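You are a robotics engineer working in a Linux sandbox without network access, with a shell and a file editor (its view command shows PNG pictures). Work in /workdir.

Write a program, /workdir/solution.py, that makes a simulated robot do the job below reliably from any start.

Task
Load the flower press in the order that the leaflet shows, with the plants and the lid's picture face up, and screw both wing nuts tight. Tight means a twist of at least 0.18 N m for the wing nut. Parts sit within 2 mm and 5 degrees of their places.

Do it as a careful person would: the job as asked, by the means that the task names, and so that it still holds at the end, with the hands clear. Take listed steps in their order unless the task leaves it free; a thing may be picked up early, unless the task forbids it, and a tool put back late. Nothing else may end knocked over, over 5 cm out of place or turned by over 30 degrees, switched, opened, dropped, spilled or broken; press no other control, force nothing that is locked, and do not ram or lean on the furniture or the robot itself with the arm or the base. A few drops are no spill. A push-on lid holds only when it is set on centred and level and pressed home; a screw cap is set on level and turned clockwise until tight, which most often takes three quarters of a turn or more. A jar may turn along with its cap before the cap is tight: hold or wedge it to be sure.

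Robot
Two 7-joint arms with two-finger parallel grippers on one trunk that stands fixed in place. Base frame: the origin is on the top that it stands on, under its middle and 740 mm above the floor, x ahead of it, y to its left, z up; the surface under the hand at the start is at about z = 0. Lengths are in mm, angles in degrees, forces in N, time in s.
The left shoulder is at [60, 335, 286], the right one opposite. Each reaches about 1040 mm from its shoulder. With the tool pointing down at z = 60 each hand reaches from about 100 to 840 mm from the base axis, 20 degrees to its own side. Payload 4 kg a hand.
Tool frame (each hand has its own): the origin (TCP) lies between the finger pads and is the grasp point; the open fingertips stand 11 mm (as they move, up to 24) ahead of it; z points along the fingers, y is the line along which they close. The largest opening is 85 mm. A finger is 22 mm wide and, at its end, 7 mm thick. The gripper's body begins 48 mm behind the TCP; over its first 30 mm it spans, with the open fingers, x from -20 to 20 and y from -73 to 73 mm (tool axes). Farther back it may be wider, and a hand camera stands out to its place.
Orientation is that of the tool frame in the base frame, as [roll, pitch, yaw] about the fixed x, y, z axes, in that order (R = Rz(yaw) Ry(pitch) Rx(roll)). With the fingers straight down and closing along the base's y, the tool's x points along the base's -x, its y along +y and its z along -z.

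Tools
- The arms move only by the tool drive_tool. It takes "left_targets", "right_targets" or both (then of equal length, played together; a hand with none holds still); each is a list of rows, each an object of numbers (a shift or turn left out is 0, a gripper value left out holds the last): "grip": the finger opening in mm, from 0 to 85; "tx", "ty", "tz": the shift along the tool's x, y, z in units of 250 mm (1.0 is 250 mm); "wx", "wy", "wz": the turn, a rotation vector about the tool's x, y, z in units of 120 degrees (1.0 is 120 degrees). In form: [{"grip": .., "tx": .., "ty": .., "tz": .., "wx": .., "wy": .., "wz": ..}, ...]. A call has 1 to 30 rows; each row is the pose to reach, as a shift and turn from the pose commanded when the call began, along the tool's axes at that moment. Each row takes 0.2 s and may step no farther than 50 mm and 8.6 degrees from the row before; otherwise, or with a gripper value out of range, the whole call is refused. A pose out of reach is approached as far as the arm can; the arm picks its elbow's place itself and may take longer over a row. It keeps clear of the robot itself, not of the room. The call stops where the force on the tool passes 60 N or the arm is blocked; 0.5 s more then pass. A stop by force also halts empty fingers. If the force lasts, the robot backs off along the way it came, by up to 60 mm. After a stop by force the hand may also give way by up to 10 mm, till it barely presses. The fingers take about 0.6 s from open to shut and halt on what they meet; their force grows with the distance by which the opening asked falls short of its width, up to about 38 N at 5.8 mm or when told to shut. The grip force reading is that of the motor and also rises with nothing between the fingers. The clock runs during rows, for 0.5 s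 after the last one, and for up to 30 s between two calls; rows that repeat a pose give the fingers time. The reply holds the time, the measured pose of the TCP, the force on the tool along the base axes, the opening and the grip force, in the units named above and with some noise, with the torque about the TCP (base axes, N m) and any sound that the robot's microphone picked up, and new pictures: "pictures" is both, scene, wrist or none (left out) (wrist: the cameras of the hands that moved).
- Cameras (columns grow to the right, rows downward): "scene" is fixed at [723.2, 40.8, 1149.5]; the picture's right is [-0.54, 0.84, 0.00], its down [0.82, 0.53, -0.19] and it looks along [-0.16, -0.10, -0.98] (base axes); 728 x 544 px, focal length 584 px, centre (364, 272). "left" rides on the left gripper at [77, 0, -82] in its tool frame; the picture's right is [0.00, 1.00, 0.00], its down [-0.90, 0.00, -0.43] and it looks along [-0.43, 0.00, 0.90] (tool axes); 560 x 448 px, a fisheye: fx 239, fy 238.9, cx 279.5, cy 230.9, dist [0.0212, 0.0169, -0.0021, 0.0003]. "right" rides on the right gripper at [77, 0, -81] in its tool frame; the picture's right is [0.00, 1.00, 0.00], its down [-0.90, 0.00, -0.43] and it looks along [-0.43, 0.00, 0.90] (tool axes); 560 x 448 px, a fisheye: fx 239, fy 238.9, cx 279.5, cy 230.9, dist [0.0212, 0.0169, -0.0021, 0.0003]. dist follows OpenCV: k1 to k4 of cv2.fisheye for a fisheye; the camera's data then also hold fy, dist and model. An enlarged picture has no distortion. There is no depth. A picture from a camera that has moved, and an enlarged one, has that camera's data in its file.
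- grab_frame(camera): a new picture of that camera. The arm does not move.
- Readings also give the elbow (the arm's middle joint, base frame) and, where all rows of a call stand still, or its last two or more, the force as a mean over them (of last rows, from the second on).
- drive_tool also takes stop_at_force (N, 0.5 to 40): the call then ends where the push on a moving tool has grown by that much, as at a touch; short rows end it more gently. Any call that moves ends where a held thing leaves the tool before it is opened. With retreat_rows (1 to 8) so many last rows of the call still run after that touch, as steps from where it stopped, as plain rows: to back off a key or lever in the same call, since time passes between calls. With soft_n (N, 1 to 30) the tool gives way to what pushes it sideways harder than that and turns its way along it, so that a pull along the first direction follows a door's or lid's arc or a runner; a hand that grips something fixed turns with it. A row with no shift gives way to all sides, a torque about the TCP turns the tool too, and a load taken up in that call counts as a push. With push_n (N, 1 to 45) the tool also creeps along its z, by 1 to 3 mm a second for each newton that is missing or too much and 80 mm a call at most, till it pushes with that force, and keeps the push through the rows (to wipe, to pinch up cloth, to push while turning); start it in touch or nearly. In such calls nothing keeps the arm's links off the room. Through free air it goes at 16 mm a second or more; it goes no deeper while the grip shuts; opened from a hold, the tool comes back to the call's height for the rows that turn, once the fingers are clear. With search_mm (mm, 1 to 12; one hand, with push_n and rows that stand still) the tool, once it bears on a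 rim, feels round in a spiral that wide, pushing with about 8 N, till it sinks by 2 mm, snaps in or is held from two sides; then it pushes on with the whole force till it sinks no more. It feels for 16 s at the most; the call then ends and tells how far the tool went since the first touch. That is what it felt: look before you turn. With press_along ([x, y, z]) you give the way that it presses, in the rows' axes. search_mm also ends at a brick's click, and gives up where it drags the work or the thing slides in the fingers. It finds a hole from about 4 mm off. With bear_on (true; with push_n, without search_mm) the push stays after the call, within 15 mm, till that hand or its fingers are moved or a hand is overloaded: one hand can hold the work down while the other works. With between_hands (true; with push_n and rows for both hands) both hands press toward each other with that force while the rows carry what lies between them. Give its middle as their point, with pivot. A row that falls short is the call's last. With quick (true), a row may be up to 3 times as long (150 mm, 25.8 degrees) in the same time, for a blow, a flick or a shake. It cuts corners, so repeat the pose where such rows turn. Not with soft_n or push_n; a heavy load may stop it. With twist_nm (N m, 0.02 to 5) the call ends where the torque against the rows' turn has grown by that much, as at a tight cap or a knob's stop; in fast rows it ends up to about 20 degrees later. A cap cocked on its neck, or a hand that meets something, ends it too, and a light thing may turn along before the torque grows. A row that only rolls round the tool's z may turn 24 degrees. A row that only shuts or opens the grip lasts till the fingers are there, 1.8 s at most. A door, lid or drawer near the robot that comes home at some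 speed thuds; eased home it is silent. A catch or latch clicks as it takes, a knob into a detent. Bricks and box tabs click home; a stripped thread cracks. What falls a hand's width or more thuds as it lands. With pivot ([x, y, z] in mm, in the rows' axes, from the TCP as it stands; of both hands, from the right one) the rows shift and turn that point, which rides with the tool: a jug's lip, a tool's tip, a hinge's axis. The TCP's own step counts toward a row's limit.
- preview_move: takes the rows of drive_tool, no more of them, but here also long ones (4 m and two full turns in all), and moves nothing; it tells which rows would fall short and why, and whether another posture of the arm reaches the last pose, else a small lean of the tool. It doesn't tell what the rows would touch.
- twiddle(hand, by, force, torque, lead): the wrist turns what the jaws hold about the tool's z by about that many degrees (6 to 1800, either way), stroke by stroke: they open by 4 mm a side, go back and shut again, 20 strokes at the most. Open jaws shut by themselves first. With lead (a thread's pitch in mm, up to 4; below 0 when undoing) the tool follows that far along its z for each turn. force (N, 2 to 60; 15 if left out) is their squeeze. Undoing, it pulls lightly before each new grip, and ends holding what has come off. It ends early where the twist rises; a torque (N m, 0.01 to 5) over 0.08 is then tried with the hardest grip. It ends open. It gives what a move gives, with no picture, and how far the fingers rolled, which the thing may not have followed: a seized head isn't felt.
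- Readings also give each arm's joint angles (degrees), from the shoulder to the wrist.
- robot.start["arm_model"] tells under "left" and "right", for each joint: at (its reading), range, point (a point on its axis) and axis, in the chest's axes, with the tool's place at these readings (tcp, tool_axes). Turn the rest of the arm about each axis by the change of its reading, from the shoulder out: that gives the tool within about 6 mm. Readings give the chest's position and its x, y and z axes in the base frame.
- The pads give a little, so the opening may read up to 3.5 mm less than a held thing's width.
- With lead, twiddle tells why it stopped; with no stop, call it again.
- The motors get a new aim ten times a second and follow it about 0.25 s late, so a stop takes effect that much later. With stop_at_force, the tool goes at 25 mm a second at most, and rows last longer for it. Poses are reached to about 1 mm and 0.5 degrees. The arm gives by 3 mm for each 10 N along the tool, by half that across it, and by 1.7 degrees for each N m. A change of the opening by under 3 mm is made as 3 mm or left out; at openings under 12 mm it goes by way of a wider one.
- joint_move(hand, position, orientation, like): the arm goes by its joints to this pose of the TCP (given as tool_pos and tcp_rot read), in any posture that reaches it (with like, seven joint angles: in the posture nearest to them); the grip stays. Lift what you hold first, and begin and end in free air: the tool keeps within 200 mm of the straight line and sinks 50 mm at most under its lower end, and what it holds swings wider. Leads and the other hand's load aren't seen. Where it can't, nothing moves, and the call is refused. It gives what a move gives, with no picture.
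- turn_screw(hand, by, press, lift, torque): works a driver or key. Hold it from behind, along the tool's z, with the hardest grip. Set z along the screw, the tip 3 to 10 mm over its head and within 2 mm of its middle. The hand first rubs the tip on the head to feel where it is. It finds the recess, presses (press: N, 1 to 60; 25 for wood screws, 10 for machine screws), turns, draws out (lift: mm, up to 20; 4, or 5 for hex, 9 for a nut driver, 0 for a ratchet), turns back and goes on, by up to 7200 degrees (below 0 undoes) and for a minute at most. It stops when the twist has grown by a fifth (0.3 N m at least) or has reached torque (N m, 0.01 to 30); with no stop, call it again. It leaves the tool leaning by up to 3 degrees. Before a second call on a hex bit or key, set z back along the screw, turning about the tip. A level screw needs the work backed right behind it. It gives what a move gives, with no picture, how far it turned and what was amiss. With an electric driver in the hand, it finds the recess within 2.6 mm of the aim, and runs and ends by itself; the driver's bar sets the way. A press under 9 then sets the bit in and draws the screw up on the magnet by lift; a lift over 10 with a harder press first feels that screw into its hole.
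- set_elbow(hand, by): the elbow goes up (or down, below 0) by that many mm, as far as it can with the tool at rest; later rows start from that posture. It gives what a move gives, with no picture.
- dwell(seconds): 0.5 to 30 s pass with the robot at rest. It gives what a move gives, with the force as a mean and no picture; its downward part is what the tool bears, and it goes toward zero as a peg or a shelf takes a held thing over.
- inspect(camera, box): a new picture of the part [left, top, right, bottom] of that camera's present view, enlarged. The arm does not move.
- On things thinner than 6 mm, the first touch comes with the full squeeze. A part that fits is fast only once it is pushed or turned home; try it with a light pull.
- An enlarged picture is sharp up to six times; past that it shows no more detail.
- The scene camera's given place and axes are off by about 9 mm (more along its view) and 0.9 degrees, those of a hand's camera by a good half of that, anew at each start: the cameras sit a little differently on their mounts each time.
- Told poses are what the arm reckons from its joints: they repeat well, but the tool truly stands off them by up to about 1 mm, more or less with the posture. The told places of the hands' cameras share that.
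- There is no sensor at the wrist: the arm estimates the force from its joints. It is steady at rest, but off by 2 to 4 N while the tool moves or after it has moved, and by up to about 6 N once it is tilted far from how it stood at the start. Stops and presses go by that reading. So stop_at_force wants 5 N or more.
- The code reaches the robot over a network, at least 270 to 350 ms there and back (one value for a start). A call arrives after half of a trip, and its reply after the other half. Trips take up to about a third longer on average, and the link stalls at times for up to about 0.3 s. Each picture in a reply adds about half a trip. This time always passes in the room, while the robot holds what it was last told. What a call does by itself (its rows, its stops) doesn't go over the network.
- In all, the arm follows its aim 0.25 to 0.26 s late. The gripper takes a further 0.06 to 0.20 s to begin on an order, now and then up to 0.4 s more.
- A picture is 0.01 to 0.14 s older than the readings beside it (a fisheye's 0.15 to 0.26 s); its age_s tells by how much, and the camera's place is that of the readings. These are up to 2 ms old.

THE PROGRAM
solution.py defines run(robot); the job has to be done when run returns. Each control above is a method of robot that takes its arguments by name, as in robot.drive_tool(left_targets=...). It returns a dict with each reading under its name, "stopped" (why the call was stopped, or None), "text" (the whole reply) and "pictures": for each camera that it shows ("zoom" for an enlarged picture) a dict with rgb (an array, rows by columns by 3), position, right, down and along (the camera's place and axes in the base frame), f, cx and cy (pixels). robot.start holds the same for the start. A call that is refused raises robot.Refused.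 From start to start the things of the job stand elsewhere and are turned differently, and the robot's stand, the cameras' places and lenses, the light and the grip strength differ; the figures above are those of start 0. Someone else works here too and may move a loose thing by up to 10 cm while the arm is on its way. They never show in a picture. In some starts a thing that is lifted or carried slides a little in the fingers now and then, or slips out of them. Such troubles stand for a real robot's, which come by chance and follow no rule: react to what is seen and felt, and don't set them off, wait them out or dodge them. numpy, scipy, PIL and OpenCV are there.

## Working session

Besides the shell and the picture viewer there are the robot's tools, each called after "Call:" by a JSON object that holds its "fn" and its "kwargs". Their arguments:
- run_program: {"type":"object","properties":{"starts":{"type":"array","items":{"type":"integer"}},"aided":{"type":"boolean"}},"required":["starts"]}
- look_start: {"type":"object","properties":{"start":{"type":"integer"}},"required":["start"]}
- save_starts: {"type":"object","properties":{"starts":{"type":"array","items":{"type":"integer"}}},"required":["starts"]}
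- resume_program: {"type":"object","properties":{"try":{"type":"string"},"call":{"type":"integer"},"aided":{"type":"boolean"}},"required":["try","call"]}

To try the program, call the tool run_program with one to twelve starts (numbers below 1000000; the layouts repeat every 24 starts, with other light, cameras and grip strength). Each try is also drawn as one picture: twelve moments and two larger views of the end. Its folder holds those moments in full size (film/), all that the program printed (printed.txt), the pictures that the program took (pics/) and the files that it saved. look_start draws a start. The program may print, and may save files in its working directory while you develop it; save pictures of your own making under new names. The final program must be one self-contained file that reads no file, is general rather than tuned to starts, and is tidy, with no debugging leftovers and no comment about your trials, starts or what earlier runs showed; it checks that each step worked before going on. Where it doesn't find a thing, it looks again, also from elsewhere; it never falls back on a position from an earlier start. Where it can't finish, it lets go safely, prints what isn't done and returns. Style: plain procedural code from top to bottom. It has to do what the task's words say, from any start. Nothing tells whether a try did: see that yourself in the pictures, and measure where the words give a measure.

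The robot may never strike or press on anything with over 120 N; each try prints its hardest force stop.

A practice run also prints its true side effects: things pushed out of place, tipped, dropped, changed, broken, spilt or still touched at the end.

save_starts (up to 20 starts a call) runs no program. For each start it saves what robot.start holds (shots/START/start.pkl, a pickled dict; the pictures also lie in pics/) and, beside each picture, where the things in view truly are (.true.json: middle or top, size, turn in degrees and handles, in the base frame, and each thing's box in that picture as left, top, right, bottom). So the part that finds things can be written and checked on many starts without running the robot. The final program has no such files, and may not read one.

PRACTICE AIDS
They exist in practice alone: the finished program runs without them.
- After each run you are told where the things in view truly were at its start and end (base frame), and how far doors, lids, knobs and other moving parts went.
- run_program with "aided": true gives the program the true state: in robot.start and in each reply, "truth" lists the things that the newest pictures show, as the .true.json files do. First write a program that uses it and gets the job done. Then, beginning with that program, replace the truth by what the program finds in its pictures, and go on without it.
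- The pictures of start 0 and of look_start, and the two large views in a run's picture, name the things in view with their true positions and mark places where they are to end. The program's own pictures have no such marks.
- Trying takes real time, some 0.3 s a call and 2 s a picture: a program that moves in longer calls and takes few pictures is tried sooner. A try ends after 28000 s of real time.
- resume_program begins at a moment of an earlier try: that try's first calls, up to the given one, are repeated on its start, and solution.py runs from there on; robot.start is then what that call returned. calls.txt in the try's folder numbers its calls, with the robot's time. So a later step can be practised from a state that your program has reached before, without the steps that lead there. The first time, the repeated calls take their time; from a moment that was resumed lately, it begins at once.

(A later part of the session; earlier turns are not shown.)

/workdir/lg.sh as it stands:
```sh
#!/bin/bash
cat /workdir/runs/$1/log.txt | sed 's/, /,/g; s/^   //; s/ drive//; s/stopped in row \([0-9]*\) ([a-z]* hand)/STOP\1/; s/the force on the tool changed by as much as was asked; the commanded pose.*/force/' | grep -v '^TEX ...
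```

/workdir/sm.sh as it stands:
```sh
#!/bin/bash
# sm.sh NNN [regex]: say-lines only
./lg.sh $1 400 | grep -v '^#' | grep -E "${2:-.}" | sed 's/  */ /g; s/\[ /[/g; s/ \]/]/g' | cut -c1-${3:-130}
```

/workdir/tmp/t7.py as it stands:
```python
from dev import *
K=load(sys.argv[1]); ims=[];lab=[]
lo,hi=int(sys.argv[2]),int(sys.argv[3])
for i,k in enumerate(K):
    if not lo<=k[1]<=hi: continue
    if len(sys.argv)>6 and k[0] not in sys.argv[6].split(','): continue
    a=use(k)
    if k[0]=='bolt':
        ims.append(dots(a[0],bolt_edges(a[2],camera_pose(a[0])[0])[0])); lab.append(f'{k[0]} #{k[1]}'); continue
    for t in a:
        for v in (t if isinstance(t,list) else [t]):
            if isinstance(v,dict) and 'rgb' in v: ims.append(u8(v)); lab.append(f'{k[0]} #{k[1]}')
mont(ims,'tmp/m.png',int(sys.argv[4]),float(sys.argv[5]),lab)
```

Call:
{"fn": "run_program", "kwargs": {"starts": [7,16,8,5,6,12,23,22,18,13]}}

```text
start 7: the program ran to its end; ended at 1591 s after 931 calls; force stops 0; side effects: none; picture: runs/029_start7/film.png
truly, at the start (base frame, mm): flower press base middle [442.0, 71.0, 30.0], turned 108.0 degrees; corrugated card middle [422.0, -234.0, 20.0], turned 88.0 degrees; daisy sheet middle [586.0, -240.0, 20.0], turned 88.0 degrees; blotter middle [340.0, -232.0, 20.0], turned 88.0 degrees; corrugated card middle [578.0, 313.0, 20.0], turned 90.0 degrees; fern sheet middle [414.0, 313.0, 20.0], turned 90.0 degrees; blotter middle [496.0, 313.0, 20.0], turned 90.0 degrees; corrugated card middle [504.0, -237.0, 20.0], turned 88.0 degrees; press lid middle [253.0, 366.0, 17.0], turned -19.0 degrees; brass washer middle [544.0, -372.0, 20.0], turned 88.0 degrees; brass washer middle [540.0, 446.0, 20.0], turned 90.0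 degrees; wing nut middle [469.0, -369.0, 19.0], turned 178.0 degrees; wing nut middle [387.0, 458.0, 15.0], turned -147.0 degrees; fern sheet board middle [455.0, 340.0, 11.0], turned 90.0 degrees; flower press leaflet middle [170.0, 32.0, 133.0], turned 90.0 degrees; daisy sheet board middle [462.0, -263.0, 11.0], turned 88.0 degrees
truly, at the end (base frame, mm): flower press base middle [450.0, 74.0, 30.0], turned 108.0 degrees; corrugated card middle [450.0, 75.0, 16.0], turned 108.0 degrees; daisy sheet middle [450.0, 75.0, 19.0], turned 108.0 degrees; blotter middle [451.0, 74.0, 22.0], turned 108.0 degrees; corrugated card middle [449.0, 74.0, 36.0], turned 108.0 degrees; fern sheet middle [450.0, 74.0, 29.0], turned 109.0 degrees; blotter middle [449.0, 74.0, 32.0], turned 108.0 degrees; corrugated card middle [451.0, 73.0, 26.0], turned 108.0 degrees; press lid middle [450.0, 73.0, 44.0], turned -72.0 degrees; brass washer middle [475.0, -4.0, 51.0], turned 88.0 degrees; brass washer middle [424.0, 151.0, 51.0], turned 86.0 degrees; wing nut middle [475.0, -4.0, 62.0], turned 67.0 degrees; wing nut middle [424.0, 152.0, 62.0], turned 71.0 degrees; fern sheet board middle [455.0, 340.0, 11.0], turned 90.0 degrees; daisy sheet board middle [462.0, -263.0, 11.0], turned 88.0 degrees
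The press is loaded and both wing nuts are tight.

start 16: the program ran to its end; ended at 1355 s after 737 calls; force stops 0; side effects: none; picture: runs/029_start16/film.png
truly, at the start (base frame, mm): flower press base middle [454.0, -12.0, 30.0], turned 104.0 degrees; corrugated card middle [472.0, -262.0, 20.0], turned 88.0 degrees; daisy sheet middle [636.0, -269.0, 20.0], turned 88.0 degrees; blotter middle [390.0, -259.0, 20.0], turned 88.0 degrees; corrugated card middle [631.0, 280.0, 20.0], turned 92.0 degrees; fern sheet middle [467.0, 273.0, 20.0], turned 92.0 degrees; blotter middle [549.0, 276.0, 20.0], turned 92.0 degrees; corrugated card middle [554.0, -266.0, 20.0], turned 88.0 degrees; press lid middle [385.0, 269.0, 24.0], turned 92.0 degrees; brass washer middle [593.0, -400.0, 20.0], turned 88.0 degrees; brass washer middle [587.0, 411.0, 20.0], turned 92.0 degrees; wing nut middle [480.0, -413.0, 16.0], turned 33.0 degrees; wing nut middle [482.0, 423.0, 15.0], turned 26.0 degrees; daisy sheet board middle [512.0, -291.0, 11.0], turned 88.0 degrees; flower press leaflet middle [227.0, 15.0, 133.0], turned 89.0 degrees; fern sheet board middle [507.0, 302.0, 11.0], turned 92.0 degrees
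truly, at the end (base frame, mm): flower press base middle [456.0, -12.0, 30.0], turned 103.0 degrees; corrugated card middle [457.0, -11.0, 16.0], turned 103.0 degrees; daisy sheet middle [457.0, -11.0, 19.0], turned 103.0 degrees; blotter middle [457.0, -11.0, 22.0], turned 103.0 degrees; corrugated card middle [457.0, -11.0, 36.0], turned 103.0 degrees; fern sheet middle [456.0, -11.0, 29.0], turned 103.0 degrees; blotter middle [457.0, -11.0, 32.0], turned 103.0 degrees; corrugated card middle [457.0, -11.0, 26.0], turned 103.0 degrees; press lid middle [457.0, -11.0, 44.0], turned 103.0 degrees; brass washer middle [475.0, -91.0, 51.0], turned 85.0 degrees; brass washer middle [438.0, 69.0, 51.0], turned 92.0 degrees; wing nut middle [475.0, -91.0, 62.0], turned -152.0 degrees; wing nut middle [438.0, 68.0, 62.0], turned 86.0 degrees; fern sheet board middle [508.0, 302.0, 11.0], turned 92.0 degrees; daisy sheet board middle [510.0, -292.0, 11.0], turned 87.0 degrees
The press is loaded and both wing nuts are tight.

start 8: the program ran to its end; ended at 1271 s after 650 calls; force stops 0; side effects: none; picture: runs/029_start8/film.png
truly, at the start (base frame, mm): flower press base middle [466.0, -3.0, 30.0], turned 115.0 degrees; corrugated card middle [468.0, -292.0, 20.0], turned 92.0 degrees; daisy sheet middle [632.0, -288.0, 20.0], turned 92.0 degrees; blotter middle [386.0, -295.0, 20.0], turned 92.0 degrees; corrugated card middle [631.0, 259.0, 20.0], turned 88.0 degrees; fern sheet middle [467.0, 266.0, 20.0], turned 88.0 degrees; blotter middle [549.0, 263.0, 20.0], turned 88.0 degrees; corrugated card middle [550.0, -290.0, 20.0], turned 92.0 degrees; press lid middle [396.0, 267.0, 24.0], turned 88.0 degrees; brass washer middle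 [598.0, -422.0, 20.0], turned 92.0 degrees; brass washer middle [599.0, 394.0, 20.0], turned 88.0 degrees; wing nut middle [549.0, -421.0, 16.0], turned 41.0 degrees; wing nut middle [432.0, 415.0, 15.0], turned -21.0 degrees; daisy sheet board middle [509.0, -318.0, 11.0], turned 92.0 degrees; fern sheet board middle [509.0, 291.0, 11.0], turned 88.0 degrees; flower press leaflet middle [214.0, -42.0, 133.0], turned 90.0 degrees
truly, at the end (base frame, mm): flower press base middle [468.0, -4.0, 30.0], turned 114.0 degrees; corrugated card middle [468.0, -4.0, 16.0], turned 114.0 degrees; daisy sheet middle [469.0, -4.0, 19.0], turned 114.0 degrees; blotter middle [469.0, -4.0, 22.0], turned 114.0 degrees; corrugated card middle [468.0, -3.0, 36.0], turned 114.0 degrees; fern sheet middle [469.0, -4.0, 29.0], turned 115.0 degrees; blotter middle [468.0, -4.0, 32.0], turned 114.0 degrees; corrugated card middle [468.0, -3.0, 26.0], turned 114.0 degrees; press lid middle [467.0, -3.0, 44.0], turned 114.0 degrees; brass washer middle [501.0, -78.0, 51.0], turned 105.0 degrees; brass washer middle [435.0, 71.0, 51.0], turned 86.0 degrees; wing nut middle [502.0, -78.0, 62.0], turned -123.0 degrees; wing nut middle [434.0, 71.0, 62.0], turned 76.0 degrees; daisy sheet board middle [509.0, -318.0, 11.0], turned 92.0 degrees; fern sheet board middle [509.0, 291.0, 11.0], turned 88.0 degrees
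The press is loaded and both wing nuts are tight.

start 5: the program ran to its end; ended at 1383 s after 756 calls; force stops 0; side effects: none; picture: runs/029_start5/film.png
truly, at the start (base frame, mm): flower press base middle [460.0, -13.0, 30.0], turned 59.0 degrees; corrugated card middle [473.0, -270.0, 20.0], turned 94.0 degrees; daisy sheet middle [637.0, -260.0, 20.0], turned 94.0 degrees; blotter middle [391.0, -275.0, 20.0], turned 94.0 degrees; corrugated card middle [632.0, 272.0, 20.0], turned 91.0 degrees; fern sheet middle [468.0, 269.0, 20.0], turned 91.0 degrees; blotter middle [550.0, 270.0, 20.0], turned 91.0 degrees; corrugated card middle [555.0, -265.0, 20.0], turned 94.0 degrees; press lid middle [318.0, 299.0, 18.0], turned -13.0 degrees; brass washer middle [607.0, -395.0, 20.0], turned 94.0 degrees; brass washer middle [591.0, 404.0, 20.0], turned 91.0 degrees; wing nut middle [569.0, -421.0, 16.0], turned 76.0 degrees; wing nut middle [497.0, 417.0, 15.0], turned 93.0 degrees; fern sheet board middle [508.0, 296.0, 11.0], turned 91.0 degrees; daisy sheet board middle [516.0, -295.0, 11.0], turned 94.0 degrees; flower press leaflet middle [212.0, 14.0, 133.0], turned 96.0 degrees
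truly, at the end (base frame, mm): flower press base middle [460.0, -13.0, 30.0], turned 58.0 degrees; corrugated card middle [460.0, -13.0, 16.0], turned 58.0 degrees; daisy sheet middle [460.0, -13.0, 19.0], turned 58.0 degrees; blotter middle [460.0, -13.0, 22.0], turned 58.0 degrees; corrugated card middle [461.0, -13.0, 36.0], turned 58.0 degrees; fern sheet middle [460.0, -12.0, 29.0], turned 58.0 degrees; blotter middle [461.0, -13.0, 32.0], turned 57.0 degrees; corrugated card middle [460.0, -13.0, 26.0], turned 58.0 degrees; press lid middle [461.0, -13.0, 44.0], turned -122.0 degrees; brass washer middle [416.0, -83.0, 51.0], turned 94.0 degrees; brass washer middle [504.0, 56.0, 51.0], turned 91.0 degrees; wing nut middle [417.0, -82.0, 62.0], turned -166.0 degrees; wing nut middle [504.0, 56.0, 62.0], turned 76.0 degrees; fern sheet board middle [508.0, 297.0, 11.0], turned 91.0 degrees; daisy sheet board middle [516.0, -295.0, 11.0], turned 94.0 degrees
The press is loaded and both wing nuts are tight.

start 6: the program ran to its end; ended at 1367 s after 699 calls; force stops 0; side effects: none; picture: runs/029_start6/film.png
truly, at the start (base frame, mm): flower press base middle [445.0, -56.0, 30.0], turned 70.0 degrees; corrugated card middle [424.0, -328.0, 20.0], turned 96.0 degrees; daisy sheet middle [587.0, -310.0, 20.0], turned 96.0 degrees; blotter middle [342.0, -336.0, 20.0], turned 96.0 degrees; corrugated card middle [578.0, 213.0, 20.0], turned 90.0 degrees; fern sheet middle [414.0, 213.0, 20.0], turned 90.0 degrees; blotter middle [496.0, 213.0, 20.0], turned 90.0 degrees; corrugated card middle [505.0, -319.0, 20.0], turned 96.0 degrees; press lid middle [332.0, 213.0, 24.0], turned 90.0 degrees; brass washer middle [563.0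, -446.0, 20.0], turned 96.0 degrees; brass washer middle [540.0, 346.0, 20.0], turned 90.0 degrees; wing nut middle [497.0, -473.0, 15.0], turned -76.0 degrees; wing nut middle [424.0, 359.0, 16.0], turned -97.0 degrees; daisy sheet board middle [467.0, -350.0, 11.0], turned 96.0 degrees; fern sheet board middle [455.0, 240.0, 11.0], turned 90.0 degrees; flower press leaflet middle [180.0, -32.0, 133.0], turned 89.0 degrees
truly, at the end (base frame, mm): flower press base middle [454.0, -58.0, 30.0], turned 68.0 degrees; corrugated card middle [453.0, -59.0, 16.0], turned 68.0 degrees; daisy sheet middle [454.0, -59.0, 19.0], turned 68.0 degrees; blotter middle [453.0, -59.0, 22.0], turned 68.0 degrees; corrugated card middle [454.0, -59.0, 36.0], turned 69.0 degrees; fern sheet middle [453.0, -58.0, 29.0], turned 68.0 degrees; blotter middle [454.0, -58.0, 32.0], turned 68.0 degrees; corrugated card middle [454.0, -59.0, 26.0], turned 68.0 degrees; press lid middle [454.0, -59.0, 44.0], turned 69.0 degrees; brass washer middle [422.0, -134.0, 51.0], turned 98.0 degrees; brass washer middle [485.0, 18.0, 51.0], turned 84.0 degrees; wing nut middle [423.0, -134.0, 62.0], turned 37.0 degrees; wing nut middle [484.0, 18.0, 62.0], turned 82.0 degrees; daisy sheet board middle [466.0, -343.0, 11.0], turned 96.0 degrees; fern sheet board middle [455.0, 240.0, 11.0], turned 90.0 degrees
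The press is loaded and both wing nuts are tight.

start 12: the program ran to its end; ended at 1213 s after 668 calls; force stops 0; side effects: none; picture: runs/029_start12/film.png
truly, at the start (base frame, mm): flower press base middle [480.0, -43.0, 30.0], turned 84.0 degrees; corrugated card middle [424.0, -319.0, 20.0], turned 91.0 degrees; daisy sheet middle [588.0, -314.0, 20.0], turned 91.0 degrees; blotter middle [342.0, -321.0, 20.0], turned 91.0 degrees; corrugated card middle [581.0, 214.0, 20.0], turned 90.0 degrees; fern sheet middle [417.0, 216.0, 20.0], turned 90.0 degrees; blotter middle [499.0, 215.0, 20.0], turned 90.0 degrees; corrugated card middle [506.0, -316.0, 20.0], turned 91.0 degrees; press lid middle [261.0, 247.0, 17.0], turned 22.0 degrees; brass washer middle [553.0, -448.0, 20.0], turned 91.0 degrees; brass washer middle [544.0, 348.0, 20.0], turned 90.0 degrees; wing nut middle [425.0, -497.0, 6.0], turned -11.0 degrees; wing nut middle [416.0, 356.0, 15.0], turned -92.0 degrees; fern sheet board middle [458.0, 242.0, 11.0], turned 90.0 degrees; daisy sheet board middle [466.0, -344.0, 11.0], turned 91.0 degrees; flower press leaflet middle [171.0, -49.0, 133.0], turned 94.0 degrees
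truly, at the end (base frame, mm): flower press base middle [482.0, -43.0, 30.0], turned 83.0 degrees; corrugated card middle [481.0, -44.0, 26.0], turned 83.0 degrees; daisy sheet middle [481.0, -44.0, 19.0], turned 83.0 degrees; blotter middle [482.0, -43.0, 22.0], turned 83.0 degrees; corrugated card middle [481.0, -43.0, 36.0], turned 83.0 degrees; fern sheet middle [482.0, -43.0, 29.0], turned 83.0 degrees; blotter middle [481.0, -44.0, 32.0], turned 83.0 degrees; corrugated card middle [482.0, -44.0, 16.0], turned 83.0 degrees; press lid middle [481.0, -44.0, 44.0], turned -97.0 degrees; brass washer middle [472.0, -125.0, 51.0], turned 91.0 degrees; brass washer middle [491.0, 38.0, 51.0], turned 89.0 degrees; wing nut middle [472.0, -125.0, 62.0], turned 30.0 degrees; wing nut middle [492.0, 38.0, 62.0], turned 78.0 degrees; daisy sheet board middle [466.0, -344.0, 11.0], turned 91.0 degrees; fern sheet board middle [458.0, 242.0, 11.0], turned 90.0 degrees
The press is loaded and both wing nuts are tight.

start 23: the program ran to its end; ended at 1273 s after 667 calls; force stops 0; side effects: none; picture: runs/029_start23/film.png
truly, at the start (base frame, mm): flower press base middle [490.0, 21.0, 30.0], turned 104.0 degrees; corrugated card middle [472.0, -264.0, 20.0], turned 90.0 degrees; daisy sheet middle [636.0, -265.0, 20.0], turned 90.0 degrees; blotter middle [390.0, -264.0, 20.0], turned 90.0 degrees; corrugated card middle [628.0, 263.0, 20.0], turned 90.0 degrees; fern sheet middle [464.0, 263.0, 20.0], turned 90.0 degrees; blotter middle [546.0, 263.0, 20.0], turned 90.0 degrees; corrugated card middle [554.0, -265.0, 20.0], turned 90.0 degrees; press lid middle [343.0, 316.0, 19.0], turned -132.0 degrees; brass washer middle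 [598.0, -398.0, 20.0], turned 90.0 degrees; brass washer middle [590.0, 396.0, 20.0], turned 90.0 degrees; wing nut middle [669.0, -430.0, 7.0], turned 104.0 degrees; wing nut middle [515.0, 396.0, 19.0], turned -180.0 degrees; fern sheet board middle [505.0, 290.0, 11.0], turned 90.0 degrees; flower press leaflet middle [212.0, -30.0, 133.0], turned 91.0 degrees; daisy sheet board middle [513.0, -291.0, 11.0], turned 90.0 degrees
truly, at the end (base frame, mm): flower press base middle [493.0, 22.0, 30.0], turned 103.0 degrees; corrugated card middle [493.0, 22.0, 16.0], turned 103.0 degrees; daisy sheet middle [493.0, 22.0, 19.0], turned 102.0 degrees; blotter middle [493.0, 21.0, 22.0], turned 103.0 degrees; corrugated card middle [492.0, 22.0, 36.0], turned 103.0 degrees; fern sheet middle [492.0, 22.0, 29.0], turned 102.0 degrees; blotter middle [493.0, 23.0, 32.0], turned 103.0 degrees; corrugated card middle [493.0, 21.0, 26.0], turned 102.0 degrees; press lid middle [493.0, 21.0, 44.0], turned 103.0 degrees; brass washer middle [511.0, -58.0, 51.0], turned 88.0 degrees; brass washer middle [474.0, 101.0, 51.0], turned 88.0 degrees; wing nut middle [511.0, -58.0, 62.0], turned -142.0 degrees; wing nut middle [475.0, 102.0, 62.0], turned 79.0 degrees; fern sheet board middle [505.0, 290.0, 11.0], turned 90.0 degrees; daisy sheet board middle [512.0, -290.0, 11.0], turned 90.0 degrees
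The press is loaded and both wing nuts are tight.

start 22: the program ran to its end; ended at 1419 s after 763 calls; force stops 0; side effects: none; picture: runs/029_start22/film.png
truly, at the start (base frame, mm): flower press base middle [461.0, 23.0, 30.0], turned 81.0 degrees; corrugated card middle [464.0, -263.0, 20.0], turned 90.0 degrees; daisy sheet middle [628.0, -263.0, 20.0], turned 90.0 degrees; blotter middle [382.0, -263.0, 20.0], turned 90.0 degrees; corrugated card middle [628.0, 263.0, 20.0], turned 90.0 degrees; fern sheet middle [464.0, 263.0, 20.0], turned 90.0 degrees; blotter middle [546.0, 263.0, 20.0], turned 90.0 degrees; corrugated card middle [546.0, -263.0, 20.0], turned 90.0 degrees; press lid middle [403.0, 273.0, 22.0], turned 90.0 degrees; brass washer middle [590.0, -396.0, 20.0], turned 90.0 degrees; brass washer middle [590.0, 396.0, 20.0], turned 90.0 degrees; wing nut middle [453.0, -450.0, 7.0], turned 110.0 degrees; wing nut middle [432.0, 426.0, 7.0], turned 20.0 degrees; fern sheet board middle [505.0, 290.0, 11.0], turned 90.0 degrees; daisy sheet board middle [505.0, -290.0, 11.0], turned 90.0 degrees; flower press leaflet middle [224.0, 12.0, 133.0], turned 89.0 degrees
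truly, at the end (base frame, mm): flower press base middle [466.0, 22.0, 30.0], turned 80.0 degrees; corrugated card middle [466.0, 22.0, 16.0], turned 79.0 degrees; daisy sheet middle [466.0, 22.0, 19.0], turned 79.0 degrees; blotter middle [466.0, 21.0, 22.0], turned 79.0 degrees; corrugated card middle [467.0, 22.0, 35.0], turned 80.0 degrees; fern sheet middle [466.0, 21.0, 29.0], turned 79.0 degrees; blotter middle [466.0, 22.0, 32.0], turned 80.0 degrees; corrugated card middle [466.0, 21.0, 26.0], turned 79.0 degrees; press lid middle [466.0, 22.0, 43.0], turned 80.0 degrees; brass washer middle [452.0, -59.0, 51.0], turned 90.0 degrees; brass washer middle [481.0, 102.0, 51.0], turned 89.0 degrees; wing nut middle [451.0, -59.0, 62.0], turned 161.0 degrees; wing nut middle [481.0, 102.0, 62.0], turned 44.0 degrees; fern sheet board middle [505.0, 290.0, 11.0], turned 90.0 degrees; daisy sheet board middle [505.0, -290.0, 11.0], turned 90.0 degrees
The press is loaded and both wing nuts are tight.

start 18: the program ran to its end; ended at 2430 s after 1529 calls; force stops 0; side effects: none; picture: runs/029_start18/film.png
truly, at the start (base frame, mm): flower press base middle [477.0, -51.0, 30.0], turned 103.0 degrees; corrugated card middle [413.0, -330.0, 20.0], turned 91.0 degrees; daisy sheet middle [577.0, -328.0, 20.0], turned 91.0 degrees; blotter middle [331.0, -332.0, 20.0], turned 91.0 degrees; corrugated card middle [576.0, 208.0, 20.0], turned 88.0 degrees; fern sheet middle [412.0, 214.0, 20.0], turned 88.0 degrees; blotter middle [494.0, 211.0, 20.0], turned 88.0 degrees; corrugated card middle [495.0, -329.0, 20.0], turned 91.0 degrees; press lid middle [262.0, 234.0, 18.0], turned 9.0 degrees; brass washer middle [541.0, -461.0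, 20.0], turned 91.0 degrees; brass washer middle [542.0, 342.0, 20.0], turned 88.0 degrees; wing nut middle [623.0, -479.0, 10.0], turned -104.0 degrees; wing nut middle [382.0, 343.0, 15.0], turned 78.0 degrees; daisy sheet board middle [455.0, -357.0, 11.0], turned 91.0 degrees; fern sheet board middle [454.0, 239.0, 11.0], turned 88.0 degrees; flower press leaflet middle [160.0, -33.0, 133.0], turned 89.0 degrees
truly, at the end (base frame, mm): flower press base middle [483.0, -49.0, 30.0], turned 102.0 degrees; corrugated card middle [484.0, -48.0, 26.0], turned 102.0 degrees; daisy sheet middle [484.0, -48.0, 19.0], turned 102.0 degrees; blotter middle [483.0, -48.0, 22.0], turned 102.0 degrees; corrugated card middle [483.0, -49.0, 36.0], turned 102.0 degrees; fern sheet middle [484.0, -49.0, 29.0], turned 102.0 degrees; blotter middle [483.0, -49.0, 32.0], turned 101.0 degrees; corrugated card middle [484.0, -48.0, 16.0], turned 102.0 degrees; press lid middle [483.0, -49.0, 44.0], turned -78.0 degrees; brass washer middle [500.0, -129.0, 51.0], turned 94.0 degrees; brass washer middle [466.0, 31.0, 51.0], turned 86.0 degrees; wing nut middle [500.0, -129.0, 62.0], turned 33.0 degrees; wing nut middle [466.0, 32.0, 62.0], turned 76.0 degrees; daisy sheet board middle [455.0, -357.0, 11.0], turned 91.0 degrees; fern sheet board middle [454.0, 239.0, 11.0], turned 88.0 degrees
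The press is loaded and both wing nuts are tight.

start 13: the program ran to its end; ended at 1325 s after 745 calls; force stops 0; side effects: none; picture: runs/029_start13/film.png
truly, at the start (base frame, mm): flower press base middle [498.0, 7.0, 30.0], turned 114.0 degrees; corrugated card middle [476.0, -254.0, 20.0], turned 85.0 degrees; daisy sheet middle [639.0, -270.0, 20.0], turned 85.0 degrees; blotter middle [394.0, -247.0, 20.0], turned 85.0 degrees; corrugated card middle [624.0, 294.0, 20.0], turned 90.0 degrees; fern sheet middle [460.0, 293.0, 20.0], turned 90.0 degrees; blotter middle [542.0, 294.0, 20.0], turned 90.0 degrees; corrugated card middle [557.0, -262.0, 20.0], turned 85.0 degrees; press lid middle [327.0, 323.0, 19.0], turned 167.0 degrees; brass washer middle [589.0, -399.0, 20.0], turned 85.0 degrees; brass washer middle [585.0, 427.0, 20.0], turned 90.0 degrees; wing nut middle [536.0, -401.0, 16.0], turned 56.0 degrees; wing nut middle [553.0, 422.0, 15.0], turned -56.0 degrees; fern sheet board middle [501.0, 320.0, 11.0], turned 90.0 degrees; flower press leaflet middle [220.0, -40.0, 133.0], turned 89.0 degrees; daisy sheet board middle [514.0, -285.0, 11.0], turned 85.0 degrees
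truly, at the end (base frame, mm): flower press base middle [501.0, 4.0, 30.0], turned 111.0 degrees; corrugated card middle [501.0, 4.0, 16.0], turned 111.0 degrees; daisy sheet middle [501.0, 4.0, 19.0], turned 111.0 degrees; blotter middle [501.0, 3.0, 22.0], turned 111.0 degrees; corrugated card middle [500.0, 4.0, 36.0], turned 111.0 degrees; fern sheet middle [502.0, 4.0, 29.0], turned 110.0 degrees; blotter middle [502.0, 3.0, 32.0], turned 110.0 degrees; corrugated card middle [501.0, 5.0, 26.0], turned 110.0 degrees; press lid middle [501.0, 4.0, 44.0], turned 111.0 degrees; brass washer middle [530.0, -73.0, 51.0], turned 80.0 degrees; brass washer middle [472.0, 81.0, 51.0], turned 87.0 degrees; wing nut middle [530.0, -73.0, 62.0], turned 53.0 degrees; wing nut middle [472.0, 81.0, 62.0], turned 74.0 degrees; fern sheet board middle [501.0, 320.0, 11.0], turned 90.0 degrees; daisy sheet board middle [515.0, -284.0, 11.0], turned 85.0 degrees
The press is loaded and both wing nuts are tight.
```

```bash
cd /workdir; cp -r parts tmp/parts_029; ./sm.sh 029_start18 "^\[.*(part |wings|pinch|MISSED|stand|stood|DONE|FAILED|stopped|on bolt|inhand|touch|started)|TEXT" 125 | grep -v "row 1$" | awk '/DONE washer right/{n=1} n' | head -110
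```

```text
[1251 1741s] DONE washer right
[1263 1763s] part nut [381.51 343.5 15.27] 90.37 14.69 0.64
[1263 1763s] wings (33.3,) 0.0 12.14 [0. 0. 17.4]
[1275 1793s] inhand nut [-16.99 0.16 16.73] [-0.18 0.2 1.09] [2.19 1.43 -0.37] 0.71
[1275 1793s] stand 3.37 [461.49 12.85 68.5] 0.38
[1278 1802s] stood [-0.59 0.15 -1.]
[1288 1816s] part nut [460.6 -2.28 58.53] 0.67 -0.06 0.65
[1309 1867s] inhand nut [-0.62 0.28 26.57] [-0.11 0.22 0.01] [0.2 0.15 0.01] 0.5
[1317 1879s] touch [-0.44 0.18 -1.17]
[1320 1889s] started [0.07 0.58 -2.37]
[1325 1898s] on bolt [0.77 -0.17 -1.56] 43.15 0.37 0.54
[1360 2015s] stopped 54.0 0.09 44.9
[1368 2035s] stopped 53.89 0.55 44.9
[1373 2045s] on bolt [2.11 0.25 -6.74] -177.47 0.71 0.6
[1375 2050s] DONE nut left
[1389 2074s] part nut [624.04 -478.73 8.6] 0.3 -0.26 0.6
[1389 2074s] pinch (np.float64(33.79689768691926),) 0.0 -10.0 [-0.02 -0. 8.5]
[1402 2108s] stand 0.36 [490.4 -89.01 73.41] 0.81
[1405 2116s] stood [0.1 -0.49 -0.21]
[1415 2127s] part nut [491.27 -90.14 58.69] 0.85 -0.77 0.64
[1434 2177s] inhand nut [-1.45 -0.53 26.1] [-1.14 -0.59 -0.22] [0.09 1.05 0.2] 0.54
[1442 2188s] touch [0.66 0.4 -1.63]
[1445 2198s] started [0.87 0.5 -2.61]
[1450 2208s] on bolt [0.5 0.4 -2.38] 49.95 0.11 0.67
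[1491 2346s] stopped 52.31 0.27 44.9
[1496 2356s] stopped 52.31 0.65 45.2
[1500 2364s] on bolt [-0.09 0.6 -7.8] 32.79 0.27 0.63
[1502 2370s] DONE nut right
[1512 2390s] on bolt [-0.28 0.78 -6.48] -177.62 0.84 0.59
[1520 2408s] stopped 53.52 0.68 44.9
[1524 2414s] on bolt [1.04 0.98 -7.22] 75.76 0.29 0.58
```

```bash
cd /workdir && for s in 7 16 8 5 6 12 23 22 18 13; do echo "== $s: left-tool $(grep -c 'left the tool' runs/029_start$s/log.txt) missed $(grep -c MISSED runs/029_start$s/log.txt) leant $(grep -c 'lean' runs/029_start$s/log.txt) blocked $(grep -c 'blocked' runs/029_start$s/log.txt)"; grep -h TEXT runs/029_start$s/log.txt | sed 's/[0-9.]\+/N/g' | cut -c1-150 | sort | uniq -c | sort -rn | grep -v "changed by as much\|row N$\|torque against" | head -6; done
```

```text
== 7: left-tool 0 missed 0 leant 0 blocked 0
      3    TEXT stopped in row N (left hand): the torque grew by the amount asked; the commanded pose is now the measured one
      1    TEXT stopped in row N (right hand): the torque grew by the amount asked; the commanded pose is now the measured one
== 16: left-tool 2 missed 2 leant 0 blocked 0
      2    TEXT stopped in row N (left hand): the torque grew by the amount asked; the commanded pose is now the measured one
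      1    TEXT stopped in row N (right hand): the torque grew by the amount asked; the commanded pose is now the measured one
      1    TEXT stopped in row N (right hand): the held thing left the tool; the commanded pose is now the measured one
== 8: left-tool 0 missed 1 leant 0 blocked 0
      2    TEXT stopped in row N (left hand): the torque grew by the amount asked; the commanded pose is now the measured one
      1    TEXT stopped in row N (right hand): the torque grew by the amount asked; the commanded pose is now the measured one
== 5: left-tool 0 missed 1 leant 0 blocked 0
      4    TEXT stopped in row N (left hand): the torque grew by the amount asked; the commanded pose is now the measured one
      2    TEXT stopped in row N (right hand): the torque grew by the amount asked; the commanded pose is now the measured one
== 6: left-tool 2 missed 1 leant 0 blocked 0
      2    TEXT stopped in row N (left hand): the torque grew by the amount asked; the commanded pose is now the measured one
      1    TEXT stopped in row N (right hand): the torque grew by the amount asked; the commanded pose is now the measured one
      1    TEXT stopped in row N (right hand): the held thing left the tool; the commanded pose is now the measured one
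== 12: left-tool 0 missed 0 leant 0 blocked 0
      2    TEXT stopped in row N (left hand): the torque grew by the amount asked; the commanded pose is now the measured one
      1    TEXT stopped in row N (right hand): the torque grew by the amount asked; the commanded pose is now the measured one
== 23: left-tool 0 missed 0 leant 0 blocked 0
      2    TEXT stopped in row N (left hand): the torque grew by the amount asked; the commanded pose is now the measured one
      1    TEXT stopped in row N (right hand): the torque grew by the amount asked; the commanded pose is now the measured one
== 22: left-tool 2 missed 2 leant 0 blocked 0
      2    TEXT stopped in row N (right hand): the torque grew by the amount asked; the commanded pose is now the measured one
      2    TEXT stopped in row N (left hand): the torque grew by the amount asked; the commanded pose is now the measured one
      1    TEXT stopped in row N (left hand): the held thing left the tool; the commanded pose is now the measured one
== 18: left-tool 0 missed 0 leant 0 blocked 0
      3    TEXT stopped in row N (left hand): the torque grew by the amount asked; the commanded pose is now the measured one
      2    TEXT stopped in row N (right hand): the torque grew by the amount asked; the commanded pose is now the measured one
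== 13: left-tool 2 missed 0 leant 0 blocked 0
      3    TEXT stopped in row N (left hand): the torque grew by the amount asked; the commanded pose is now the measured one
      2    TEXT stopped in row N (right hand): the torque grew by the amount asked; the commanded pose is now the measured one
      1    TEXT stopped in row N (right hand): the held thing left the tool; the commanded pose is now the measured one
```

```bash
cd /workdir && ./sm.sh 029_start18 "close|seated|grasp|between|FAILED|beside|plate lid|DONE|TEXT" 115 | grep -v "row 1$" | awk '/seated card/{n++} n>=3' | head -60; echo ===; ./sm.sh 029_start7 "close|seated|grasp|between|FAILED|beside|plate lid|DONE|TEXT" 115 | grep -v "row 1$" | awk '/seated card/{n++} n>=3' | head -20
```

```text
[1123 1544s] seated card card
[1140 1574s] plate lid [262.1 234.4 18.37] 8.28 7.84
[1144 1585s] close lid [260.77 234.16 23.07] 8.61 6.65 0.96
[1144 1585s] grasp [251.49 233.08 34.34] -8.29 11.61 60.0
[1149 1593s] between 10.4 [0.58 0.16 0.43] 1.0
[1168 1620s] seated lid lid
[1211 1682s] DONE washer left
[1251 1741s] DONE washer right
[1375 2050s] DONE nut left
[1502 2370s] DONE nut right
===
[509 690s] seated card card
[527 719s] plate lid [251.85 367.47 23.46] 160.7 6.49
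[531 728s] close lid [251.32 367.43 22.62] 160.7 6.4 1.0
[531 728s] grasp [242.41 370.09 34.26] 18.77 18.02 60.0
[536 736s] between 9.9 [-0.58 0.04 0.2] 1.0
[562 775s] seated lid lid
[603 831s] DONE washer left
[659 910s] DONE washer right
[780 1213s] DONE nut left
[902 1526s] DONE nut right
```

```bash
cd /workdir && ./sm.sh 029_start18 "close|seated|grasp|between|FAILED|beside|DONE|TEXT|held|entered|MISS|shift" 115 | grep -v "row 1$" | head -70; echo; ./sm.sh 029_start7 "close|seated|FAILED|beside|DONE|TEXT|MISS|shift" 115 | grep -v "row 1$" | head -40
```

```text
[57 93s] close card [495.46 -328.65 22.47] 90.59 0.35 1.0
[57 93s] grasp [495.59 -336.59 35.86] 90.59 0.35 29.7
[61 99s] between 6.82 [-0.11 0.07 -0.] 1.0
[70 109s] held card [7.61 -0.59 13.05] [-1.29 -0.24 0.01] 0.98
[78 121s] held card [7.74 -0.83 12.99] [-1.07 -0.46 0.12] 0.94
[78 121s] entered False
[86 128s] held card [7.65 -0.56 13.07] [-1.08 -0.52 0.05] 0.98
[94 141s] held card [7.73 -0.85 12.92] [-1.26 -0.44 0.15] 0.94
[94 141s] entered True
[98 147s] seated card card
[103 152s] close daisy [577.5 -327.34 20.83] 90.6 0.6 1.0
[103 152s] grasp [577.72 -335.27 35.22] 90.6 0.6 60.0
[110 163s] between 6.69 [-0.26 0.38 0.73] 1.0
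[119 172s] held daisy [7.54 -0.55 13.41] [-0.9 -0.11 0.06] 1.0
[127 184s] held daisy [7.72 -0.79 13.37] [-0.66 -0.99 0.16] 0.95
[127 184s] entered False
[135 192s] held daisy [7.58 -0.48 13.42] [-0.53 -1.05 0.1] 1.0
[143 204s] held daisy [7.7 -0.9 13.37] [-1.37 -1.34 0.19] 0.94
[143 204s] entered False
[151 212s] held daisy [7.53 -0.56 13.6] [-0.83 -1.35 0.15] 1.0
[158 222s] held daisy [7.73 -0.82 13.45] [-0.88 -1.76 0.22] 0.94
[158 222s] entered False
[166 230s] held daisy [7.57 -0.53 13.51] [-0.82 -1.86 0.16] 1.0
[173 241s] held daisy [7.68 -0.85 13.41] [-1.12 -2.15 0.27] 0.94
[173 241s] entered False
[181 248s] held daisy [7.57 -0.53 13.57] [-0.7 -2.25 0.2] 1.0
[189 260s] held daisy [7.77 -0.76 13.41] [-0.32 -2.62 0.29] 0.94
[189 260s] entered False
[190 263s] FAILED to thread daisy
[203 289s] close daisy [575.62 -328.18 21.48] 89.94 1.03 1.0
[203 289s] grasp [575.36 -336.11 35.86] 89.94 1.03 60.0
[208 296s] between 6.28 [0.14 -0.01 0.03] 1.0
[217 305s] held daisy [7.92 -0.52 14.03] [2.21 -0.15 -0.03] 1.0
[222 314s] held daisy [8. -0.83 14.01] [1.96 -0.4 0.13] 0.97
[222 314s] entered False
[230 321s] held daisy [7.88 -0.55 14.14] [2. -0.44 0.04] 1.0
[234 328s] held daisy [8.07 -0.87 13.99] [1.61 -0.84 0.15] 0.97
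[234 328s] entered False
[242 336s] held daisy [7.91 -0.56 14.13] [2. -0.87 0.09] 1.0
[248 346s] held daisy [8.1 -0.85 14.05] [1.83 -1.07 0.2] 0.96
[248 346s] entered False
[256 353s] held daisy [7.92 -0.55 14.11] [1.94 -1.1 0.11] 1.0
[263 364s] held daisy [8.1 -0.88 14.02] [1.59 -1.66 0.18] 0.96
[263 364s] entered False
[271 372s] held daisy [7.93 -0.57 14.22] [2.1 -1.67 0.15] 1.0
[279 384s] held daisy [8.1 -0.8 13.97] [2.13 -1.84 0.23] 0.98
[279 384s] entered False
[280 386s] FAILED to thread daisy
[293 412s] close daisy [576.65 -328.25 21.3] 89.79 0.27 1.0
[293 412s] grasp [576.67 -336.2 35.68] 89.79 0.27 60.0
[299 421s] between 6.26 [0.08 0.19 0.14] 1.0
[308 430s] held daisy [8.08 -0.65 14.16] [-0.34 -0.27 -0.34] 1.0
[314 439s] held daisy [8.2 -0.96 14.04] [-0.68 -0.33 -0.21] 0.95
[314 439s] entered False
[322 447s] held daisy [8.08 -0.59 14.16] [-0.22 -0.42 -0.3] 1.0
[330 459s] held daisy [8.26 -0.87 14.16] [-0.03 -1.22 -0.12] 0.96
[330 459s] entered False
[338 466s] held daisy [8.12 -0.56 14.15] [0.15 -1.31 -0.18] 1.0
[346 478s] held daisy [8.26 -0.95 14.12] [-0.72 -1.51 -0.03] 0.96
[346 478s] entered False
[354 486s] held daisy [8.1 -0.56 14.29] [0.16 -1.56 -0.09] 1.0
[359 494s] held daisy [8.28 -0.86 14.2] [0.28 -1.85 0.05] 0.96
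[359 494s] entered False
[367 502s] held daisy [7.83 -0.34 13.94] [0.34 -1.91 -0.02] 1.0
[375 514s] held daisy [8.28 -0.9 14.23] [-0.04 -2.32 0.08] 0.97
[375 514s] entered False
[376 516s] FAILED to thread daisy
[389 543s] close daisy [575.99 -328.41 21.35] 89.4 0.27 1.0
[389 543s] grasp [575.96 -336.36 35.73] 89.4 0.27 60.0
[394 552s] between 5.99 [-0.11 0.1 0.27] 1.0

[55 89s] close card [421.91 -233.91 21.55] 87.66 0.3 1.0
[137 193s] FAILED to thread card
[153 221s] close card [422.34 -233.9 21.84] 87.48 1.58 1.0
[239 330s] FAILED to thread card
[256 358s] close card [423.44 -234.76 22.06] 87.22 0.14 1.0
[283 395s] seated card card
[288 400s] close daisy [585.68 -239.33 20.53] 87.68 0.63 1.0
[314 436s] seated daisy daisy
[319 441s] close blotter [339.87 -231.4 20.63] 87.62 0.05 1.0
[361 497s] seated blotter blotter
[366 502s] close card [503.68 -233.87 24.17] 87.63 0.43 1.0
[409 557s] seated card card
[426 582s] close fern [414.22 313.66 21.21] 89.72 0.51 1.0
[451 616s] seated fern fern
[456 620s] close blotter [496.25 313.67 20.58] 89.76 0.58 0.95
[481 654s] seated blotter blotter
[486 658s] close card [577.89 313.63 21.93] 89.76 0.77 1.0
[509 690s] seated card card
[531 728s] close lid [251.32 367.43 22.62] 160.7 6.4 1.0
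[562 775s] seated lid lid
[603 831s] DONE washer left
[659 910s] DONE washer right
[780 1213s] DONE nut left
[902 1526s] DONE nut right
```

```bash
cd /workdir && ./lg.sh 029_start18 175 | awk '/^\[110 /{n=1} n' | sed -n '3,34p'; ./sm.sh 029_start18 "cal|rise" 200;  ./sm.sh 029_start7 "cal|rise" 200; for r in runs/029_*; do echo $r $(grep -c "entered False" $r/log.txt) $(grep -c "entered True" $r/log.txt); done
```

```text
#112 r [577.8,-335.1,47.3] [-179.0,0.4,90.7] F[-0.5,-0.3,-0.8] M[-0.01,-0.01,-0.18] w54.1/18.4 J[2,46,4,89,-3,46,94]  
#113 r [558.4,-199.3,89.5] [-178.6,0.1,103.1] F[-0.3,-0.7,0.9] M[0.07,0.03,-0.03] w54.1/18.8 J[15,42,1,88,-1,52,89]  
[114 169s] bolt [0.59 0.08 0.  ] 0.76
#115 r [521.3,-39.4,90.2] [-178.7,-0.1,103.2] F[-0.4,-0.3,0.3] M[-0.02,0.05,-0.05] w54.1/18.5 J[33,45,2,81,-2,55,73]  
[116 172s] bolt [0.57 0.08 0.  ] 0.78
[116 172s] spacing 164.0
[119 172s] held daisy [ 7.54 -0.55 13.41] [-0.9  -0.11  0.06] 1.0
#120 r [481.4,-57.4,88.7] [-178.9,-0.5,103.2] F[0.7,-0.7,0.8] M[0.09,0.19,-0.17] w54.1/19.2 J[33,40,1,92,-2,49,72]  
#121 r [481.7,-57.3,79.3] [-178.9,-0.5,103.2] F[0.3,-2.4,1.7] M[0.35,0.12,0.0] w54.1/18.8 J[33,41,1,92,-2,48,72]  
#122 r [480.9,-57.4,79.7] [-179.2,0.1,103.2] F[0.9,-1.4,1.9] M[0.27,0.14,0.05] w54.1/19.0 J[34,41,2,92,-2,48,72]  
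#123 r [480.9,-57.5,79.3] [-179.2,0.1,102.7] F[0.7,-0.4,1.4] M[0.17,0.09,-0.01] w54.1/18.8 J[34,41,2,92,-2,48,71]  
#124 r [480.9,-57.5,79.4] [-179.2,0.1,102.7] F[0.7,-0.5,1.4] M[0.17,0.08,-0.01] w54.1/18.6 J[34,41,2,92,-2,48,71]  
#125 r [481.1,-57.7,79.3] [-179.0,-0.6,103.2] F[1.4,0.4,1.3] M[-0.1,0.3,0.0] w54.1/18.9 J[33,41,1,92,-2,48,72]  
#126 r [481.3,-57.7,76.4] [-178.9,-0.4,103.1] F[-1.2,-0.2,2.7] M[-0.02,-0.11,-0.05] w54.1/19.1 J[33,41,1,92,-2,48,72] {'stop_at_force': 6} STOP4: force
[127 184s] held daisy [ 7.72 -0.79 13.37] [-0.66 -0.99  0.16] 0.95
[127 184s] entered False
#128 r [481.1,-57.5,106.7] [-179.0,-0.5,103.2] F[0.5,-0.6,-1.1] M[0.06,0.04,-0.21] w54.1/18.3 J[33,38,1,91,-2,52,72]  
#129 r [558.1,-198.3,90.3] [-179.6,-0.9,102.7] F[-0.1,-0.1,1.2] M[-0.03,0.03,-0.05] w54.1/18.2 J[14,41,0,89,-2,50,90]  
[130 189s] bolt [0.52 0.22 0.  ] 0.75
#131 r [522.3,-38.0,91.0] [-179.6,-0.9,102.7] F[0.6,-2.2,-1.1] M[0.29,0.05,-0.04] w54.1/18.6 J[32,44,1,82,-2,54,72]  
[132 192s] bolt [-0.11 -0.13  0.  ] 0.78
[132 192s] spacing 163.79
[135 192s] held daisy [ 7.58 -0.48 13.42] [-0.53 -1.05  0.1 ] 1.0
#136 r [481.1,-58.0,89.0] [-179.6,-0.9,103.2] F[0.5,0.4,0.3] M[0.02,0.18,-0.15] w54.1/18.2 J[32,40,0,92,-2,48,72]  
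#137 r [480.5,-57.6,79.8] [-179.6,-0.9,103.2] F[0.7,-1.1,1.1] M[0.15,0.21,0.09] w54.1/18.6 J[32,40,0,93,-1,46,72]  
#138 r [481.5,-57.9,78.5] [-179.6,-0.9,103.2] F[0.7,-0.6,1.2] M[-0.06,0.17,0.03] w54.1/19.5 J[32,41,0,93,-1,46,72]  
#139 r [481.8,-57.9,79.9] [-179.4,-1.6,103.2] F[1.3,-1.1,0.9] M[0.23,0.28,-0.06] w54.1/18.6 J[31,41,0,93,-2,47,73]  
#140 r [480.1,-58.0,79.4] [-179.6,-0.9,103.2] F[1.2,-0.7,0.4] M[0.08,0.22,-0.17] w54.1/19.4 J[32,40,0,93,-1,46,72]  
#141 r [481.5,-58.2,79.1] [-179.6,-0.9,103.2] F[0.8,-1.0,1.6] M[0.18,0.15,-0.17] w54.1/18.4 J[32,41,0,93,-1,46,72]  
#142 r [481.2,-58.1,76.7] [-179.6,-0.7,103.2] F[2.1,0.3,3.6] M[-0.23,0.36,-0.04] w54.1/18.9 J[32,41,0,93,-1,46,72] {'stop_at_force': 6} STOP4: force
[143 204s] held daisy [ 7.7  -0.9  13.37] [-1.37 -1.34  0.19] 0.94
[143 204s] entered False
[16 30s] cal left 6 [1.69 -7.91 -1.27 -0.26 0.01 0.18] [477.12 -50.85 14.] 102.66 0.54
[24 40s] rise 2.02 [[-0.01,0.37],[0.41,0.02],[-0.1,-0.24],[-0.3,-0.15]]
[37 68s] cal right 5 [2.45 -2.53 -5.6 -0.32 0.01 0.47] [477.92 -51.02 14.] 102.6 0.26
[45 77s] rise 0.59 [[0.11,0.46],[-0.3,-0.16],[-0.04,-0.29],[0.22,-0.02]]
[15 27s] cal left 6 [-3.85 -1.86 10.75 0.34 -0.47 0.19] [442.32 71.4 14.] 108.0 0.39
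[23 37s] rise 0.47 [[-0.17,0.44],[0.62,-0.05],[-0.19,-0.25],[-0.27,-0.13]]
[36 64s] cal right 5 [-5.67 -1.65 3.1 0.41 0.08 0.17] [442.48 70.72 14.] 107.93 0.27
[44 74s] rise -0.16 [[0.06,0.44],[-0.16,0.03],[0.07,-0.52],[0.03,0.04]]
runs/029_start12 0 8
runs/029_start13 0 8
runs/029_start16 0 9
runs/029_start18 40 14
runs/029_start22 0 8
runs/029_start23 0 8
runs/029_start5 0 8
runs/029_start6 0 8
runs/029_start7 3 17
runs/029_start8 0 8
```

```bash
cd /workdir && python3 tmp/t7.py 029_start18 110 128 4 0.62
```

```text
(no output)
```

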